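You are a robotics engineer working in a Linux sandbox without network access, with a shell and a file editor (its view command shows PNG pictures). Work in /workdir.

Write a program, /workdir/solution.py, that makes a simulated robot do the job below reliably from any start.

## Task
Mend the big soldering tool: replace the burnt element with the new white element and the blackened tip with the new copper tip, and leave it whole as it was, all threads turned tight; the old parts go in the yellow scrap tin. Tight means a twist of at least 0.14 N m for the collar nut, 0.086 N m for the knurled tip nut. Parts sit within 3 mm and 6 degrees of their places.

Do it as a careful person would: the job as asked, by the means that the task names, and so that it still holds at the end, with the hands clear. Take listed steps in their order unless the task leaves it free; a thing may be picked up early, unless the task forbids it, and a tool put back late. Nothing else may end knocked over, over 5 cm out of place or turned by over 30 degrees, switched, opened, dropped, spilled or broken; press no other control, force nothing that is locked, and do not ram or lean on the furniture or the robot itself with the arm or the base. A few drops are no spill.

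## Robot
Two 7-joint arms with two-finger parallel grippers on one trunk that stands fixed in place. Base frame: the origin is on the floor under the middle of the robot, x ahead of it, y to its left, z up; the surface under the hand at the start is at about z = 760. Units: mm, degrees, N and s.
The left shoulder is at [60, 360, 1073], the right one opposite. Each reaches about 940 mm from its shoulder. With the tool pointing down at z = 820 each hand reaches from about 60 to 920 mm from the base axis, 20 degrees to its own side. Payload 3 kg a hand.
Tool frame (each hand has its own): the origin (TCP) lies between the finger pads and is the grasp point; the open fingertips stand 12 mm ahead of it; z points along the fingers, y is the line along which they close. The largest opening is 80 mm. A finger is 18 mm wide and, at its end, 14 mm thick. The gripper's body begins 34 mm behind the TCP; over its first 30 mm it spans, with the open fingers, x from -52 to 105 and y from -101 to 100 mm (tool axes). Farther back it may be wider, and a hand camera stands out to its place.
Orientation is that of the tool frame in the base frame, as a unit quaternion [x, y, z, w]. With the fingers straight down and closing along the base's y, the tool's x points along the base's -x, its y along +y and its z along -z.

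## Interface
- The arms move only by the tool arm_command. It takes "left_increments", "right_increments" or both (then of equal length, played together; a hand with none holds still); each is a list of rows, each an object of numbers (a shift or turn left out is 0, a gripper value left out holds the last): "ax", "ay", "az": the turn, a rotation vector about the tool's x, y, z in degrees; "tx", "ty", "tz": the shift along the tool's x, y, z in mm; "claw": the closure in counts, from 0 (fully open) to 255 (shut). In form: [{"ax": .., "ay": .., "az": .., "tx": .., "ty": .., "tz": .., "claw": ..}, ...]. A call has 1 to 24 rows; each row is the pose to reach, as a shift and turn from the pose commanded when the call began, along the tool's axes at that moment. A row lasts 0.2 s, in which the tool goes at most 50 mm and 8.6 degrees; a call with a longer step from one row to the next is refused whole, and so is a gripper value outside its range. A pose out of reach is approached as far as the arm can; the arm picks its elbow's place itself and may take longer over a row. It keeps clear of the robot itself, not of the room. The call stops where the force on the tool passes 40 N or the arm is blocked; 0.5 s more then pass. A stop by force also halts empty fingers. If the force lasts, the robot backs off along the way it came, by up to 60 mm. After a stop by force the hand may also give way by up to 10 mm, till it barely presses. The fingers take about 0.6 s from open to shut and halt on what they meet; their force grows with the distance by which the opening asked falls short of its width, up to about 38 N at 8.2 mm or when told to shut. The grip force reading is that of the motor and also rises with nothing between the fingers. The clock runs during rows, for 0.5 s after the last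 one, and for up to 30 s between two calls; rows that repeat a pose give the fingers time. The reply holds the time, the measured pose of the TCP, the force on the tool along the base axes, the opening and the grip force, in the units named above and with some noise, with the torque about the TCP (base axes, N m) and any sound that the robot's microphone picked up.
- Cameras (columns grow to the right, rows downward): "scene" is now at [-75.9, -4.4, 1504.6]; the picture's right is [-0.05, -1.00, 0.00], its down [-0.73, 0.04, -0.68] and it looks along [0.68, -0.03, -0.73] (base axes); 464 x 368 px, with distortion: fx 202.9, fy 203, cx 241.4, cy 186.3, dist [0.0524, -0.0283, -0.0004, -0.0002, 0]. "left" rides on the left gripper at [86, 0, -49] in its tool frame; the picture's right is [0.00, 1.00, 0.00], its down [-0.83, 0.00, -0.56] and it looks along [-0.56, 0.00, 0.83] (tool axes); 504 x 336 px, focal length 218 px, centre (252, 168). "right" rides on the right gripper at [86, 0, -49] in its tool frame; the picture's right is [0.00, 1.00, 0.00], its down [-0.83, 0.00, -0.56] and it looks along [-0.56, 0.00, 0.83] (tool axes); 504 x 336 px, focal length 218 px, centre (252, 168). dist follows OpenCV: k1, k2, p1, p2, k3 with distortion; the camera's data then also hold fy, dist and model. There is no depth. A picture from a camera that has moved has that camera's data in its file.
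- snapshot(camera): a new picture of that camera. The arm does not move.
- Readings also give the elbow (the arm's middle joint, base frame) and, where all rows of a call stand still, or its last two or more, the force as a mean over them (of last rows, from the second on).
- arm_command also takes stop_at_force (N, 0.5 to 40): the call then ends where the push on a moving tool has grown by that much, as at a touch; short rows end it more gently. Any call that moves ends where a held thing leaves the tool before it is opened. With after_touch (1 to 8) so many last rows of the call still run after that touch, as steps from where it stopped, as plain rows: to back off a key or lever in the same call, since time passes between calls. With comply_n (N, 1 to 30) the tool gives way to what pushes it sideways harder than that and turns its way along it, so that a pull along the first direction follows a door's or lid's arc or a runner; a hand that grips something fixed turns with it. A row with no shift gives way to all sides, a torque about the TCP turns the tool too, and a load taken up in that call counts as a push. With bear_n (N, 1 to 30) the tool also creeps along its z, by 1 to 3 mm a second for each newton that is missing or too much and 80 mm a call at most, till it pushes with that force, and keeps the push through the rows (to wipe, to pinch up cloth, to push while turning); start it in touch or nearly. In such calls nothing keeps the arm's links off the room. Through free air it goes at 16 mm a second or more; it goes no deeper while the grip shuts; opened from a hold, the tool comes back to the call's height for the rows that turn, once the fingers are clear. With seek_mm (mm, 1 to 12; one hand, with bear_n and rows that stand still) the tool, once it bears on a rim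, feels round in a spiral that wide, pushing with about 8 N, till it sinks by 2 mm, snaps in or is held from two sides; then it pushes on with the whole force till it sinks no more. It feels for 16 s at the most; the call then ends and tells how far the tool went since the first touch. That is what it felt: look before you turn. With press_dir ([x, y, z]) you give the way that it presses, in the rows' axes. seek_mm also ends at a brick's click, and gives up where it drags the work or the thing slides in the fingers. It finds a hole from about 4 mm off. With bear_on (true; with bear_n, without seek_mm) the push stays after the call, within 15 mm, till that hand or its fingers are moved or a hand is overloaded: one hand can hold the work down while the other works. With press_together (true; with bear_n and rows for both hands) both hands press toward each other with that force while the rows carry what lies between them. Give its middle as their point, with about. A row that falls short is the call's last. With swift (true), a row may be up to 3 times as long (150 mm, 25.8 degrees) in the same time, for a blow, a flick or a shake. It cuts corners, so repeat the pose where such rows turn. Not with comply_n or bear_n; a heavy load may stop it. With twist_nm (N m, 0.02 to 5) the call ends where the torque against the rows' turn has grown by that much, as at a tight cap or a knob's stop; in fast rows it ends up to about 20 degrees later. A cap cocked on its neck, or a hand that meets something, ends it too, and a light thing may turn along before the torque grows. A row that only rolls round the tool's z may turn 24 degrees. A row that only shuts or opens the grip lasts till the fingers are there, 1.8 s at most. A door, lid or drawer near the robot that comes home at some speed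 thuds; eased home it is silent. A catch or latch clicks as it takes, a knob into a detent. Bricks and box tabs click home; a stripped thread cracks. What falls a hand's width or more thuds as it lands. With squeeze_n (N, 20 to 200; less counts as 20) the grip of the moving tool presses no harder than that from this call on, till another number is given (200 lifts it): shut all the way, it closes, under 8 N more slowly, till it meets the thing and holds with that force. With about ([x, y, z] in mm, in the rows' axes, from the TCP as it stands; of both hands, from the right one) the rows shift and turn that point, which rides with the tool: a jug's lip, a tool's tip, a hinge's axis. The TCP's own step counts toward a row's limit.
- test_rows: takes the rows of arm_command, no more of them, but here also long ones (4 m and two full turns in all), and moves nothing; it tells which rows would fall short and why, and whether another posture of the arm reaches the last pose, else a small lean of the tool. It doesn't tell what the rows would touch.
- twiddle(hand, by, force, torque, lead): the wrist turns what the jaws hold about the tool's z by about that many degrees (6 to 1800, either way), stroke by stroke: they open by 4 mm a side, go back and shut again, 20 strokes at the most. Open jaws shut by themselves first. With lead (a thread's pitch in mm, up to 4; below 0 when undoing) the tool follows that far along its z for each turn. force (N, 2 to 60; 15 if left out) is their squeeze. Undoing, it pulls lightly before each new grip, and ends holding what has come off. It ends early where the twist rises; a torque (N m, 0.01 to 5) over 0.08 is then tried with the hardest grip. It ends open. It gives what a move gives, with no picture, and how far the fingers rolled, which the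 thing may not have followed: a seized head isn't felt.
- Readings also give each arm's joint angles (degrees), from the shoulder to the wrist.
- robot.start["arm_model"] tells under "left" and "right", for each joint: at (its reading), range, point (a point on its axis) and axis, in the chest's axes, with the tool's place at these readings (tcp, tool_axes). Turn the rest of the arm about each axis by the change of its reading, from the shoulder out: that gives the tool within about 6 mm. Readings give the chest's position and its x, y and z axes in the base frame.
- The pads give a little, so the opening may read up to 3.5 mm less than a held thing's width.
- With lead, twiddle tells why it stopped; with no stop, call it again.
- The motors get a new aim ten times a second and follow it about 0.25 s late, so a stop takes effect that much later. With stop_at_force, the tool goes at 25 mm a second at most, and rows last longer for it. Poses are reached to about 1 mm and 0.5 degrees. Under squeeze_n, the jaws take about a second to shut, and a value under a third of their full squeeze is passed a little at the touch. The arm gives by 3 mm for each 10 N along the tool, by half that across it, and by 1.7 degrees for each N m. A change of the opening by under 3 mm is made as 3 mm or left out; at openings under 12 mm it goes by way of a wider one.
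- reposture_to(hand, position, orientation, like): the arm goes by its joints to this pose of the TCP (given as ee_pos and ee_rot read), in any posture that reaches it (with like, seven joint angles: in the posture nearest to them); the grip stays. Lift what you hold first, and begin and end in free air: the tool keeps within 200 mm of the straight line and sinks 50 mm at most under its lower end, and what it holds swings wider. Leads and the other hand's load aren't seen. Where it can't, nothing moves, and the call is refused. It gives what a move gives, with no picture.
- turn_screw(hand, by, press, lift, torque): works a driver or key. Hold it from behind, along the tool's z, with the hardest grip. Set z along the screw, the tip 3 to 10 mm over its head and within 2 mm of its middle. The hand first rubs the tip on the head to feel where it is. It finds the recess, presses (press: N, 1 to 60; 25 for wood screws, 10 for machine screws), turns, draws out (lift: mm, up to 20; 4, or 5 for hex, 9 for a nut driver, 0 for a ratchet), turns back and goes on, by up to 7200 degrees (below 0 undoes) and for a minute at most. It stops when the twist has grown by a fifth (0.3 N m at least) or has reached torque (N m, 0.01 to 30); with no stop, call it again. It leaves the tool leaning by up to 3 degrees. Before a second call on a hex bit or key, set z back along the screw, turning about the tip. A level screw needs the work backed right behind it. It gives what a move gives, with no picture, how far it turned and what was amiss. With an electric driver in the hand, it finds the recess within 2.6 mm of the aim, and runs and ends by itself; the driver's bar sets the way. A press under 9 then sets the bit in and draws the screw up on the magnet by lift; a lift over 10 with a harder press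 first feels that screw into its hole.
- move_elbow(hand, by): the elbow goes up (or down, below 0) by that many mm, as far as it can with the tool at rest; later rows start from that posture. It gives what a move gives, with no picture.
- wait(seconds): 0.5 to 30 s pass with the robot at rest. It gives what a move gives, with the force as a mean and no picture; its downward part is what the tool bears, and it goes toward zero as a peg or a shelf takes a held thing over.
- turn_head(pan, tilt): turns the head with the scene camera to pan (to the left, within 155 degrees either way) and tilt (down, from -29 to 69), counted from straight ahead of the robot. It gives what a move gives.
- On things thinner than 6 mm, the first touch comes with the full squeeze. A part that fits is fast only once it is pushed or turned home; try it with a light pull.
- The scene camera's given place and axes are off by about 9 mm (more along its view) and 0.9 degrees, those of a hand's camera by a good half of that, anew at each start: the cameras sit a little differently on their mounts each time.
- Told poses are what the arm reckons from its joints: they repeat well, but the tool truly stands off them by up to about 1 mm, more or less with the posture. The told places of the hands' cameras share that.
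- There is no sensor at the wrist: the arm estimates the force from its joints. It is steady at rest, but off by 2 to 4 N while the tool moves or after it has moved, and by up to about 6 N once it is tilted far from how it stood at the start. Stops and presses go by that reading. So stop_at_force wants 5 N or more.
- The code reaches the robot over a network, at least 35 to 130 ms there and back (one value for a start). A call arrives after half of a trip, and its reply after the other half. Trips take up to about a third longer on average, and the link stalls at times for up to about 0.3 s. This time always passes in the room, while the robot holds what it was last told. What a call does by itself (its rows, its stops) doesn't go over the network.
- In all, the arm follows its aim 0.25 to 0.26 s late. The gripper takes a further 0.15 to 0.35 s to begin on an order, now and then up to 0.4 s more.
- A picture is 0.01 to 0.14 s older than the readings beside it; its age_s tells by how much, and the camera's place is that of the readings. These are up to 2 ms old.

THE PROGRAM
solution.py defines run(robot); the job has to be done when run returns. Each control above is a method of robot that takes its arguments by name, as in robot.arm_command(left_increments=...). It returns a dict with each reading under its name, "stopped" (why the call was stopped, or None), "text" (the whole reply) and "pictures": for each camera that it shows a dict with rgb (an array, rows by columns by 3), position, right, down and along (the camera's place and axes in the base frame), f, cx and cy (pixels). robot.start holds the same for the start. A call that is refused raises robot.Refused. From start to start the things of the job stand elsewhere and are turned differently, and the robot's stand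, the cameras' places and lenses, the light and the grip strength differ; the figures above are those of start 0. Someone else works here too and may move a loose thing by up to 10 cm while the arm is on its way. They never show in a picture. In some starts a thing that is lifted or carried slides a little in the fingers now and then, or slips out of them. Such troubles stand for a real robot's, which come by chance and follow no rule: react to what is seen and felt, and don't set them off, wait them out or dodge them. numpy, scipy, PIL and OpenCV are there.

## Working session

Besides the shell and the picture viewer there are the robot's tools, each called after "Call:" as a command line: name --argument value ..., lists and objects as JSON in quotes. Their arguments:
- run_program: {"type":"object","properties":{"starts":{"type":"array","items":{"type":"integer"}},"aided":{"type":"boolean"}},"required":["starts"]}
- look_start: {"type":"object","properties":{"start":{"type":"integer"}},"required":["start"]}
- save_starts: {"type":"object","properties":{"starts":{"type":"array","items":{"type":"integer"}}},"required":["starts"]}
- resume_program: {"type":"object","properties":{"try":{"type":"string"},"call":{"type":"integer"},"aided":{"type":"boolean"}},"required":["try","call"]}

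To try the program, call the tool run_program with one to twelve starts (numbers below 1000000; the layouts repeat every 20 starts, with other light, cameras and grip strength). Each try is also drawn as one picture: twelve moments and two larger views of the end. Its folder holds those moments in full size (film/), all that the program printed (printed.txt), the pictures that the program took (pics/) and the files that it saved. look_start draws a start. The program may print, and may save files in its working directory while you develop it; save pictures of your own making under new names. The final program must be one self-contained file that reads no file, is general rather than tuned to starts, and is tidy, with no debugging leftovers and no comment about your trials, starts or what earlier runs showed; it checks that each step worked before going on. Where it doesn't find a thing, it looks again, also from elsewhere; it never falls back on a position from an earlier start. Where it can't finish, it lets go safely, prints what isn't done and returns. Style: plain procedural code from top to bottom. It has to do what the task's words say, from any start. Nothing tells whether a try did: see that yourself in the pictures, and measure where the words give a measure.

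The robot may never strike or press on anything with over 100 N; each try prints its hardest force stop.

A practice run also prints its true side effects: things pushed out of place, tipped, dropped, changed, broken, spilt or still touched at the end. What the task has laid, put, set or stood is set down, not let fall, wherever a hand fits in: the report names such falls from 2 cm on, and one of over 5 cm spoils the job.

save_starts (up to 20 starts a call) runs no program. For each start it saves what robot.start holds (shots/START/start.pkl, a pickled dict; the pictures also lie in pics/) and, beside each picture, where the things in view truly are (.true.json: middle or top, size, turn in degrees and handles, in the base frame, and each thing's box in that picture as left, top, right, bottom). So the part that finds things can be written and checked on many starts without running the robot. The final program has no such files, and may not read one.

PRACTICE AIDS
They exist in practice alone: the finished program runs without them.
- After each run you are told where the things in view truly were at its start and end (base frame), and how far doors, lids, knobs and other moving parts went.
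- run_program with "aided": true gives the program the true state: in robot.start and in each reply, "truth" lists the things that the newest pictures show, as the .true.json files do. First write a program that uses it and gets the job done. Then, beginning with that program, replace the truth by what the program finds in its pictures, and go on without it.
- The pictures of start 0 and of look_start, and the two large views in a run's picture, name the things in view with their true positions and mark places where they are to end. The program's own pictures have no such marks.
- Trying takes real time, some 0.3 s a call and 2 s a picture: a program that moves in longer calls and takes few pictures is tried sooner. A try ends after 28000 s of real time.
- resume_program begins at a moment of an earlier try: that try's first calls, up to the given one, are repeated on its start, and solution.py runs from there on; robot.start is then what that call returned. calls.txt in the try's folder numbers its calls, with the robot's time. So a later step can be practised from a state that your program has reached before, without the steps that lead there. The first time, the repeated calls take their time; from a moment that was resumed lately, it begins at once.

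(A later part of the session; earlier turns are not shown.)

```bash
cd /workdir && ls src dev old && cat dev/build.sh dev/exp.sh dev/sliptest.py dev/movetest.py && wc -l src/*
```

```text
dev:
aided1.py
aided2.py
aided3.py
build.sh
cal1.py
cal2.py
calls.py
collar.py
collar2.py
collar3.py
edges.py
exp.sh
exp1.py
exp2.py
exp3.py
exp4.py
exp5.py
exp6.py
final.py
k1.py
k2.py
k3.py
k4.py
kin.py
last.sh
layouts.py
lib.py
lib0.py
lib1.py
lib2.py
lib3.py
mock.py
mont.py
mounts.pkl
moved.py
movetest.py
names.py
nuttest.py
nutturns.py
parts.pkl
room.py
room2.py
room3.py
room4.py
room5.py
room6.py
short.py
slides.py
slides2.py
sliptest.py
sounds.py
support.py
t1.py
t2.py
t3.py
t4.py
v1.py
v10.py
v11.py
v2.py
v3.py
v4.py
v5.py
v6.py
v7.py
v8.py
v9.py
vload.py

old:
final_046.py
src_025
src_040
src_042
src_044
src_045
src_046

src:
a_motion.py
b_vision.py
c_find.py
d_bench.py
e_parts.py
f_job.py
z_debug.py
#!/bin/bash
cd /workdir
if [ "$1" = final ]; then cat src/[a-y]_*.py | grep -v '#DBG' > solution.py; else cat src/[a-y]_*.py src/z_debug.py > solution.py; fi
python3 -m py_compile solution.py && rm -rf __pycache__ && wc -l solution.py
#!/bin/bash
cd /workdir; cat src/[a-y]_*.py src/z_debug.py $1 > solution.py; python3 -m py_compile solution.py && rm -rf __pycache__

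# ---- practice experiment: let parts go on purpose at low heights
_rng = np.random.default_rng(int(_time.time() * 1000) % 100000)
_done = set()
_move0, _lower0 = move, lower
def _slip(tag):
    log('FORCED SLIP', S['holding'], tag)
    r = S['robot'].arm_command(right_increments=[{'claw': closure(S['width'] + 5)}]); listen(r); dbg_truth(r)
    note(S['robot'].arm_command(right_increments=[{'claw': 255}])); dbg_move([], {})
    raise Dropped
def _want(tag):
    key = (S['holding'], tag, S['holding'] in S['places'])
    if key in _done: return False
    _done.add(key)
    return _rng.random() < 0.3
def move(point, yaw=None, tilt=None, step=40.0, **options):
    caller = _sys._getframe(1).f_code.co_name
    if S['holding'] and caller == 'take' and step == 4 and _want('lift'):
        h = _rng.uniform(15, 38)
        if not _move0(point - (38 - h) * UP, step=4, **options): _slip('lift %.0f' % h)
    if S['holding'] and caller == 'lower' and step == 1.25 and _want('down ' + _sys._getframe(2).f_code.co_name):
        h = min(_rng.uniform(10, 35), S['aim'][2] - point[2] + 2)
        if not _move0(point + (h - 3) * UP, step=1.25, **options): _slip('down %.0f %s' % (h, _sys._getframe(2).f_code.co_name))
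    return _move0(point, yaw, tilt, step, **options)

# ---- practice experiment: stand parts off their spots, and forget where
_rng = np.random.default_rng(int(_time.time() * 1000) % 100000)
_park0, _take0, _SP0, _nominal = park, take, list(SPOTS), {}
_HOME = {'tip nut': 0, 'sleeve': 1, 'barrel': 2, 'spacer': 3, 'head': 0}
_HARD = {'tip nut': [(-128, 215), (-125, 110), (-20, 90)], 'sleeve': [(78, 210), (-10, 82), (70, 130), (-100, 215)],
         'barrel': [(70, 205), (50, 80), (-40, 205)], 'spacer': [(-128, 212), (-128, 60), (-40, 80)], 'head': [(-122, 208), (-20, 90), (35, 200)]}
def _uv(a, b): return on_tool(0) + a * heading(S['ahead']) - b * heading(S['ahead'] + 90)
def park(name, clear_of=None):
    if clear_of or name in _nominal or name not in _HOME: return _park0(name, clear_of)
    SPOTS[:] = [_HARD[name][i] for i in _rng.permutation(len(_HARD[name]))] + _SP0
    try: _park0(name)
    finally: SPOTS[:] = _SP0
    d = S['places'][name] - S['axis']; log('TESTPARK', name, round(d @ heading(S['ahead'])), round(-d @ heading(S['ahead'] + 90)))
    _nominal[name] = _uv(*_SP0[_HOME[name]])
    if name == 'spacer' and _rng.random() < 0.7:
        d = S['places'][name] - S['axis']; a, b = d @ heading(S['ahead']), -d @ heading(S['ahead'] + 90)
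        near = [(a + 45 * math.cos(t), b + 45 * math.sin(t)) for t in _rng.uniform(0, 6.28, 12)]
        SPOTS[:] = [(x, y) for x, y in near if x > -122 and y < 208 and math.hypot(x, y) > 85] + _SP0
        if _take0('barrel') is None: _park0('barrel')
        SPOTS[:] = _SP0; log('TESTHEM', roomy_grips('spacer'))
    return True
def take(name):
    if _nominal.get(name) is not None and name in S['places'] and 'make_room' not in [_sys._getframe(2).f_code.co_name]:
        if all(np.linalg.norm(_nominal[name] - p) > 30 for n, p in S['places'].items() if n != name): S['places'][name] = _nominal[name]
        _nominal[name] = None
    return _take0(name)
  184 src/a_motion.py
  200 src/b_vision.py
  117 src/c_find.py
  342 src/d_bench.py
  372 src/e_parts.py
  228 src/f_job.py
   48 src/z_debug.py
 1491 total
```

```bash
cd /workdir && cat src/a_motion.py src/b_vision.py
```

```text
"""Mend the soldering tool: new element, new tip, old parts into the scrap tin."""
import math
import re

import cv2
import numpy as np
from scipy import optimize
from scipy.spatial.transform import Rotation

BEARING_GIVE = 0.47  # mm that the commanded pose leads the hand for each N that it bears with
TABLE_GUESS = 760.0
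RIGHT_SHOULDER = np.array([60.0, -360.0, 1073.0])
REST = np.array([450.0, -420.0, 1220.0])  # free air before the right shoulder
REST_POSTURE = [0, -25, 0, 125, 0, 80, 0]
UP = np.array([0.0, 0.0, 1.0])

S = {}  # the robot, its last readings and what is known of the bench


class GiveUp(Exception):
    """The job cannot be carried on."""


class Dropped(Exception):
    """The part has left the fingers."""


# ---------------------------------------------------------------- moving

def heading(yaw):
    return np.array([math.cos(math.radians(yaw)), math.sin(math.radians(yaw)), 0.0])


def bearing(vector):
    return math.degrees(math.atan2(vector[1], vector[0]))


def wrap(angle, period=360.0):
    return (angle + period / 2) % period - period / 2


def level(point, z):
    return np.array([point[0], point[1], z], float)


def attitude(yaw, tilt=0.0):
    """Tool axes with the fingers down, swung by tilt towards the heading yaw."""
    return Rotation.from_euler("ZY", [yaw, -tilt], degrees=True).as_matrix() @ np.diag([-1.0, 1.0, -1.0])


def listen(reply):
    """The push fit of the element snaps as it takes and pops as it comes loose."""
    for sounds in re.findall(r"heard.*", reply["text"]):
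        for sound in re.findall(r"snap|pop", sounds):
            S["popped"] = sound == "pop"


def note(reply):
    listen(reply)
    S["pos"] = np.array(reply["right_ee_pos"], float)
    S["rot"] = Rotation.from_quat(reply["right_ee_rot"]).as_matrix()
    S["force"] = np.array(reply["right_ft_force"], float)
    S["width"] = reply["right_gripper_width"]
    S["reply"] = reply
    return reply


def adopt_measured():
    """Count the following moves from where the hand really is."""
    S["aim"], S["aim_rot"] = S["pos"].copy(), S["rot"].copy()
    S["yaw"] += wrap(bearing(S["rot"][:, 1]) - 90 - S["yaw"])
    S["tilt"] = math.degrees(math.atan2(S["rot"][:, 2] @ heading(S["yaw"]), -S["rot"][2, 2]))


def closure(opening):
    return int(round(255 * (1 - opening / 80)))


def rows_for(poses):
    rows = []
    for point, yaw, tilt in poses:
        shift = S["aim_rot"].T @ (point - S["aim"])
        turn = Rotation.from_matrix(S["aim_rot"].T @ attitude(yaw, tilt)).as_rotvec(degrees=True)
        rows.append(dict(zip(("tx", "ty", "tz", "ax", "ay", "az"), map(float, [*shift, *turn]))))
    return rows


def send(rows, end, **options):
    """Play rows and keep track of the commanded pose. Tells why they stopped, or None."""
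    begin = S["aim"]
    reply = note(S["robot"].arm_command(right_increments=rows, **options))
    S["aim"], S["aim_rot"], S["yaw"], S["tilt"] = end
    why = reply["stopped"]
    if why and "row's line" in why and np.linalg.norm(end[0] - begin) > 0.1:
        way = (end[0] - begin) / np.linalg.norm(end[0] - begin)
        S["aim"] = begin + way * ((S["pos"] - begin) @ way)
    elif why:
        adopt_measured()
    elif "bear_n" in options:
        along = S["aim_rot"][:, 2]
        S["aim"] = S["aim"] + along * ((S["pos"] - S["aim"] - S["force"] * BEARING_GIVE) @ along)
    dbg_move(rows, options)  #DBG
    if "out of reach" in reply["text"]:
        adopt_measured()
        why = "out of reach"
    if S["holding"] and (S["width"] < 3 or "left the tool" in (why or "")):
        raise Dropped
    return why


def follow(poses, opening=None, **options):
    for first in range(0, len(poses), 20):
        part = poses[first:first + 20]
        rows = rows_for(part)
        if opening is not None:
            rows[0]["claw"] = closure(opening)
        point, yaw, tilt = part[-1]
        why = send(rows, (point, attitude(yaw, tilt), yaw, tilt), **options)
        if why:
            return why
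    return None


def line(point, yaw=None, tilt=None, step=40.0):
    point = np.array(point, float)
    yaw = S["yaw"] if yaw is None else yaw
    tilt = S["tilt"] if tilt is None else tilt
    turn = math.hypot(yaw - S["yaw"], tilt - S["tilt"])
    count = max(1, math.ceil(max(np.linalg.norm(point - S["aim"]) / step, turn / 7.5)))
    return [(S["aim"] + (point - S["aim"]) * k, S["yaw"] + (yaw - S["yaw"]) * k, S["tilt"] + (tilt - S["tilt"]) * k)
            for k in np.arange(1, count + 1) / count]


def move(point, yaw=None, tilt=None, step=40.0, **options):
    return follow(line(point, yaw, tilt, step), **options)


def go(point, yaw=None, tilt=None, **options):
    """A move through free air, which nothing may stop."""
    yaw, tilt = S["yaw"] if yaw is None else yaw, S["tilt"] if tilt is None else tilt
    why = move(point, yaw, tilt, **options)
    if why and "left the tool" in why:
        why = move(point, yaw, tilt, **options)
    if why:
        raise GiveUp(f"a move was stopped: {why}")


def in_reach(poses):
    return "fall short" not in S["robot"].test_rows(right_increments=rows_for(poses))["text"]


def settle(point, yaw, tilt=0.0):
    """Go to a pose and work off the lag that the joints' friction leaves."""
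    go(point, yaw, tilt)
    for _ in range(3):
        if np.linalg.norm(S["pos"] - point) < 0.45:
            break
        adopt_measured()
        go(point, yaw, tilt)


def roll(angle, **options):
    """Turn about the fingers' own axis; above 0 is anticlockwise from above."""
    count = math.ceil(abs(angle) / 20)
    rows = [{"az": -angle * (k + 1) / count} for k in range(count)]
    end_rot = S["aim_rot"] @ Rotation.from_euler("z", -angle, degrees=True).as_matrix()
    return send(rows, (S["aim"], end_rot, S["yaw"] + angle, S["tilt"]), **options)


def jaws(opening):
    """Open to that width, or shut with 0. Gives the width reached."""
    if opening:
        S["holding"] = None
    note(S["robot"].arm_command(right_increments=[{"claw": closure(opening)}]))
    dbg_move([opening], {})  #DBG
    return S["width"]


def begin(robot):
    S.clear()
    S.update(robot=robot, yaw=0.0, holding=None, popped=False, places={}, fallen=set(), rack=[], scrap=0, doubts=[],
             mount=np.zeros(6), table=TABLE_GUESS)
    note(robot.start)
    adopt_measured()


# ---------------------------------------------------------------- seeing

TIN_SIZE = (120.0, 75.0, 22.0)
# Outlines as (radius, height): from the foot, over the top, to the rim of the bore.
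SHAPES = {
    "tip nut": [(7.2, 0), (10.2, 0), (10.2, 13.5), (9.8, 14), (9.8, 17), (6.1, 17)],
    "sleeve": [(4.3, 0), (6.8, 0), (6.8, 1.2), (5.6, 1.2), (5.6, 18), (4.3, 18)],
    "tip": [(4, 0), (4, 16), (6.8, 16), (6.8, 18), (4.1, 18), (4.1, 38), (0.5, 58)],
    "barrel": [(20, 0), (20, 31), (12.3, 32), (12.3, 34), (6.8, 34), (6.8, 62), (5, 62)],
    "head": [(20, 0), (20, 31), (12.3, 32), (12.3, 34), (6.8, 34), (6.8, 52), (10.2, 52), (10.2, 65.5), (9.8, 69),
             (5.6, 69), (5.6, 82), (4.1, 82), (4.1, 84), (0.5, 104)],
    "spacer": [(7.3, 0), (14, 0), (14, 16), (4.5, 16)],
    "element": [(7, 0), (7, 20), (4.2, 20), (4.2, 66)],
    "tool": [(20, 0), (20, 31), (12.3, 32), (12.3, 59), (6.8, 59), (6.8, 77), (10.2, 77), (10.2, 90.5), (9.8, 94),
             (5.6, 94), (5.6, 107), (4.1, 107), (4.1, 109), (0.5, 129)],
}
HANGING_COLLAR = [(20, -25), (20, 6), (12.3, 7)]
LYING_COLLAR = [(16, 0), (20, 0), (20, 31), (12.3, 32), (6.8, 32), (6.8, 52)]
COLLAR_ON_TOOL = [(20, 0), (20, 31), (12.3, 32)]
NUT_ON_TOOL = [(10.2, 0), (10.2, 13.5), (9.8, 14), (9.8, 17), (5.8, 17)]


def placed(view, mount):
    """The camera's place and axes, corrected for how it sits on its mount."""
    told = Rotation.from_matrix([view["right"], view["down"], view["along"]]).as_matrix()
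    twist = Rotation.from_rotvec(mount[3:], degrees=True).as_matrix()
    return np.array(view["position"]) + mount[:3] @ told, twist @ told


def prepared(picture, mount):
    view = dict(picture)
    view["eye"], view["axes"] = placed(view, mount)
    shade = cv2.GaussianBlur(np.log(view["rgb"].astype(np.float32) + 40), (0, 0), 0.7)
    view["slope"] = [np.gradient(shade, axis=axis) for axis in (1, 0)]
    return view


def project(view, points):
    local = (points - view["eye"]) @ view["axes"].T
    flat = local[..., :2] / np.maximum(local[..., 2:], 1.0)
    if "dist" in view:
        square = np.minimum((flat ** 2).sum(-1, keepdims=True), 3.0)
        flat = flat * (1 + view["dist"][0] * square + view["dist"][1] * square ** 2)
    return (flat * view["f"] + [view["cx"] - 0.5, view["cy"] - 0.5]).astype(np.float32)


def sample(image, pixels, outside=0.0):
    return cv2.remap(image, pixels, None, cv2.INTER_LINEAR, borderValue=(outside,) * 4)


def outline(shape, foot, axis, eye):
    """Points and tangents of the edges that a turned part shows to an eye."""
    shape = np.array(shape, float)
    rise = (eye - foot) @ axis
    front = eye - foot - rise * axis
    reach = np.linalg.norm(front)
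    frame = np.array([front / reach, np.cross(axis, front / reach), axis])
    points, tangents = [], []
    for radius, height in shape[shape[:, 0] > 2]:
        angle = np.linspace(0, 2 * np.pi, int(16 + 2 * radius), endpoint=False)
        points.append(np.c_[radius * np.cos(angle), radius * np.sin(angle), np.full(len(angle), height)])
        tangents.append(np.c_[-np.sin(angle), np.cos(angle), 0 * angle])
    for (r0, h0), (r1, h1) in zip(shape, shape[1:]):
        if h1 - h0 > 3:
            slant = (r1 - r0) / (h1 - h0)
            cosine = np.clip((r0 + slant * (rise - h0)) / reach, -1, 1)
            for sine in np.array([1, -1]) * math.sqrt(1 - cosine ** 2):
                way = np.array([slant * cosine, slant * sine, 1.0])
                steps = np.arange(0.7, h1 - h0, 1.4)[:, None]
                points.append([r0 * cosine, r0 * sine, h0] + steps * way)
                tangents.append(way + 0 * steps)
    points, tangents = np.vstack(points), np.vstack(tangents)
    sight = [reach, 0, rise] - points
    sight /= np.linalg.norm(sight, axis=1)[:, None]
    ray = points[:, None] + np.arange(0.7, 110, 0.7)[:, None] * sight[:, None]
    girth = np.interp(ray[..., 2], shape[:, 1] + 1e-6 * np.arange(len(shape)), shape[:, 0], left=0, right=0)
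    seen = ~(np.hypot(ray[..., 0], ray[..., 1]) < girth - 0.25).any(1)
    return foot + points[seen] @ frame, tangents[seen] @ frame


def edge_match(view, edges, shifts):
    """For each shift of the edges, how well the picture shows them: 0 not at all, 1 throughout."""
    points, tangents = edges
    along = project(view, points + tangents) - project(view, points)
    along /= np.linalg.norm(along, axis=1)[:, None] + 1e-9
    pixels = project(view, points + shifts[:, None])
    dx, dy = (sample(slope, pixels) for slope in view["slope"])
    across = np.linalg.norm(dx * along[:, 1:] - dy * along[:, :1], axis=2)
    lengthwise = np.linalg.norm(dx * along[:, :1] + dy * along[:, 1:], axis=2)
    return ((across - lengthwise) / (across + lengthwise + 0.1)).mean(1)


def grid(reach, step):
    steps = np.arange(-round(reach / step), round(reach / step) + 1) * step
    return np.array([(x, y, 0.0) for x in steps for y in steps])


def locate(views, shape, foot, reach=6.0, height_slack=1.0, axis=UP, avoid=()):
    """The foot of a part within reach of a guess, and how well it matches."""
    cells = grid(reach - 15, 30.0) if reach > 20 else np.zeros((1, 3))
    shifts = grid(16.5, 1.5) if reach > 20 else grid(reach, 0.8)
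    found = []
    for cell in foot + cells:
        match = np.mean([edge_match(view, outline(shape, cell, axis, view["eye"]), shifts) for view in views], 0)
        for place in avoid:
            match[np.linalg.norm((cell + shifts - place)[:, :2], axis=1) < 12] = -1
        found.append((match.max(), cell + shifts[match.argmax()]))
    results = []
    for _, start in sorted(found, key=lambda entry: -entry[0])[:3]:
        edges = [outline(shape, start, axis, view["eye"]) for view in views]
        shift = np.zeros(3)
        for step in (1.0, 0.7, 0.5, 0.3, 0.2, 0.1):
            trials = shift + step * (np.indices((5, 5, 5)).reshape(3, -1).T - 2)
            match = np.mean([edge_match(view, edge, trials) for view, edge in zip(views, edges)], 0)
            best = (match - 0.004 * (trials[:, 2] / height_slack) ** 2).argmax()
            shift = trials[best]
        results.append((start + shift, float(match[best])))
    return max(results, key=lambda result: result[1])


def resting(shape, middle, yaw, dip):
    """Foot and axis of a part that rests on the bench at middle, its top towards yaw and dipping by that angle."""
    axis = math.cos(math.radians(dip)) * heading(yaw) - math.sin(math.radians(dip)) * UP
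    height = max(radius * math.hypot(*axis[:2]) - along * axis[2] for radius, along in shape)
    return level(middle - axis * shape[-1][1] / 2, middle[2] + height), axis


def height_of(views, shape, foot, reach=6.0):
    """The height of the foot of a part that stands on a known axis, and how well it matches."""
    shifts = np.arange(-reach, reach, 0.1)[:, None] * UP
    match = np.mean([edge_match(view, outline(shape, foot, UP, view["eye"]), shifts) for view in views], 0)
    return foot[2] + shifts[match.argmax(), 2], float(match.max())


def feature_tracks(views):
    """Rows of (track, view, column, row) for the spots that several pictures share."""
    spots = []
    for view in views:
        grey = cv2.cvtColor(view["rgb"], cv2.COLOR_RGB2GRAY)
        above_fingers = np.zeros_like(grey)
        above_fingers[:int(0.7 * len(grey))] = 255
        finder = cv2.SIFT_create(1200, contrastThreshold=0.02, enable_precise_upscale=True)
        keys, looks = finder.detectAndCompute(grey, above_fingers)
        pixels = np.array([key.pt for key in keys])
        spots.append((pixels, np.sqrt(looks / looks.sum(1, keepdims=True)), *sight_lines(view, pixels, np.zeros(6))))
    tracks, owner = [], {}
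    for i, j in zip(*np.triu_indices(len(views), 1)):
        (_, looks_i, eye_i, rays_i), (_, looks_j, eye_j, rays_j) = spots[i], spots[j]
        normal = np.cross(eye_j - eye_i, rays_i)
        off_plane = np.abs(normal @ rays_j.T) / (np.linalg.norm(normal, axis=1)[:, None] + 1e-9)
        likeness = looks_i @ looks_j.T * (off_plane < 0.08)
        partner = likeness.argmax(1)
        second, first = np.sqrt(np.maximum(2 - 2 * np.partition(likeness, -2, axis=1)[:, -2:], 0)).T
        mutual = likeness.argmax(0)[partner] == np.arange(len(partner))
        for a in np.flatnonzero(mutual & (first < 0.75 * second) & (first < 0.4)):
            track = owner.get((i, a)) or owner.get((j, partner[a]))
            if track is None:
                track = {}
                tracks.append(track)
            track.setdefault(i, a)
            track.setdefault(j, partner[a])
            owner[i, a] = owner[j, partner[a]] = track
    return np.array([(n, i, *spots[i][0][a]) for n, track in enumerate(tracks) for i, a in track.items()])


def sight_lines(view, pixels, mount):
    eye, axes = placed(view, mount)
    rays = np.c_[(pixels + 0.5 - [view["cx"], view["cy"]]) / view["f"], np.ones(len(pixels))] @ axes
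    return eye, rays / np.linalg.norm(rays, axis=1)[:, None]


def triangulate(views, tracks, mount):
    """Each row's point in the room, its distance from the eye and its error in pixels."""
    number = tracks[:, 0].astype(int)
    eyes, rays = np.zeros((2, len(tracks), 3))
    for i, view in enumerate(views):
        rows = tracks[:, 1] == i
        eyes[rows], rays[rows] = sight_lines(view, tracks[rows, 2:], mount)
    across = np.eye(3) - rays[:, :, None] * rays[:, None, :]
    matrix, target = np.zeros((number.max() + 1, 3, 3)) + 1e-9 * np.eye(3), np.zeros((number.max() + 1, 3, 1))
    np.add.at(matrix, number, across)
    np.add.at(target, number, across @ eyes[:, :, None])
    points = np.linalg.solve(matrix, target)[number, :, 0]
    distance = np.linalg.norm(points - eyes, axis=1)
    return points, distance, ((points - eyes) / distance[:, None] - rays) * views[0]["f"]


def calibrate(views):
    """The hand camera's offset on its mount (mm, degrees) and the points that it was found from."""
    tracks, mount = feature_tracks(views), np.zeros(6)
    usual = np.array([5, 5, 8, 0.5, 0.5, 0.5])
    for gate in (8.0, 2.5, 1.2):
        _, distance, error = triangulate(views, tracks, mount)
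        wrong = (np.linalg.norm(error, axis=1) > gate) | (distance < 110) | (distance > 900)
        good = tracks[~np.isin(tracks[:, 0], tracks[wrong, 0])]
        mount = optimize.least_squares(lambda m: np.r_[triangulate(views, good, m)[2].ravel(), 0.3 * m / usual],
                                       mount, loss="soft_l1", f_scale=gate / 5, x_scale=usual).x
    return mount, np.unique(triangulate(views, good, mount)[0], axis=0)
```

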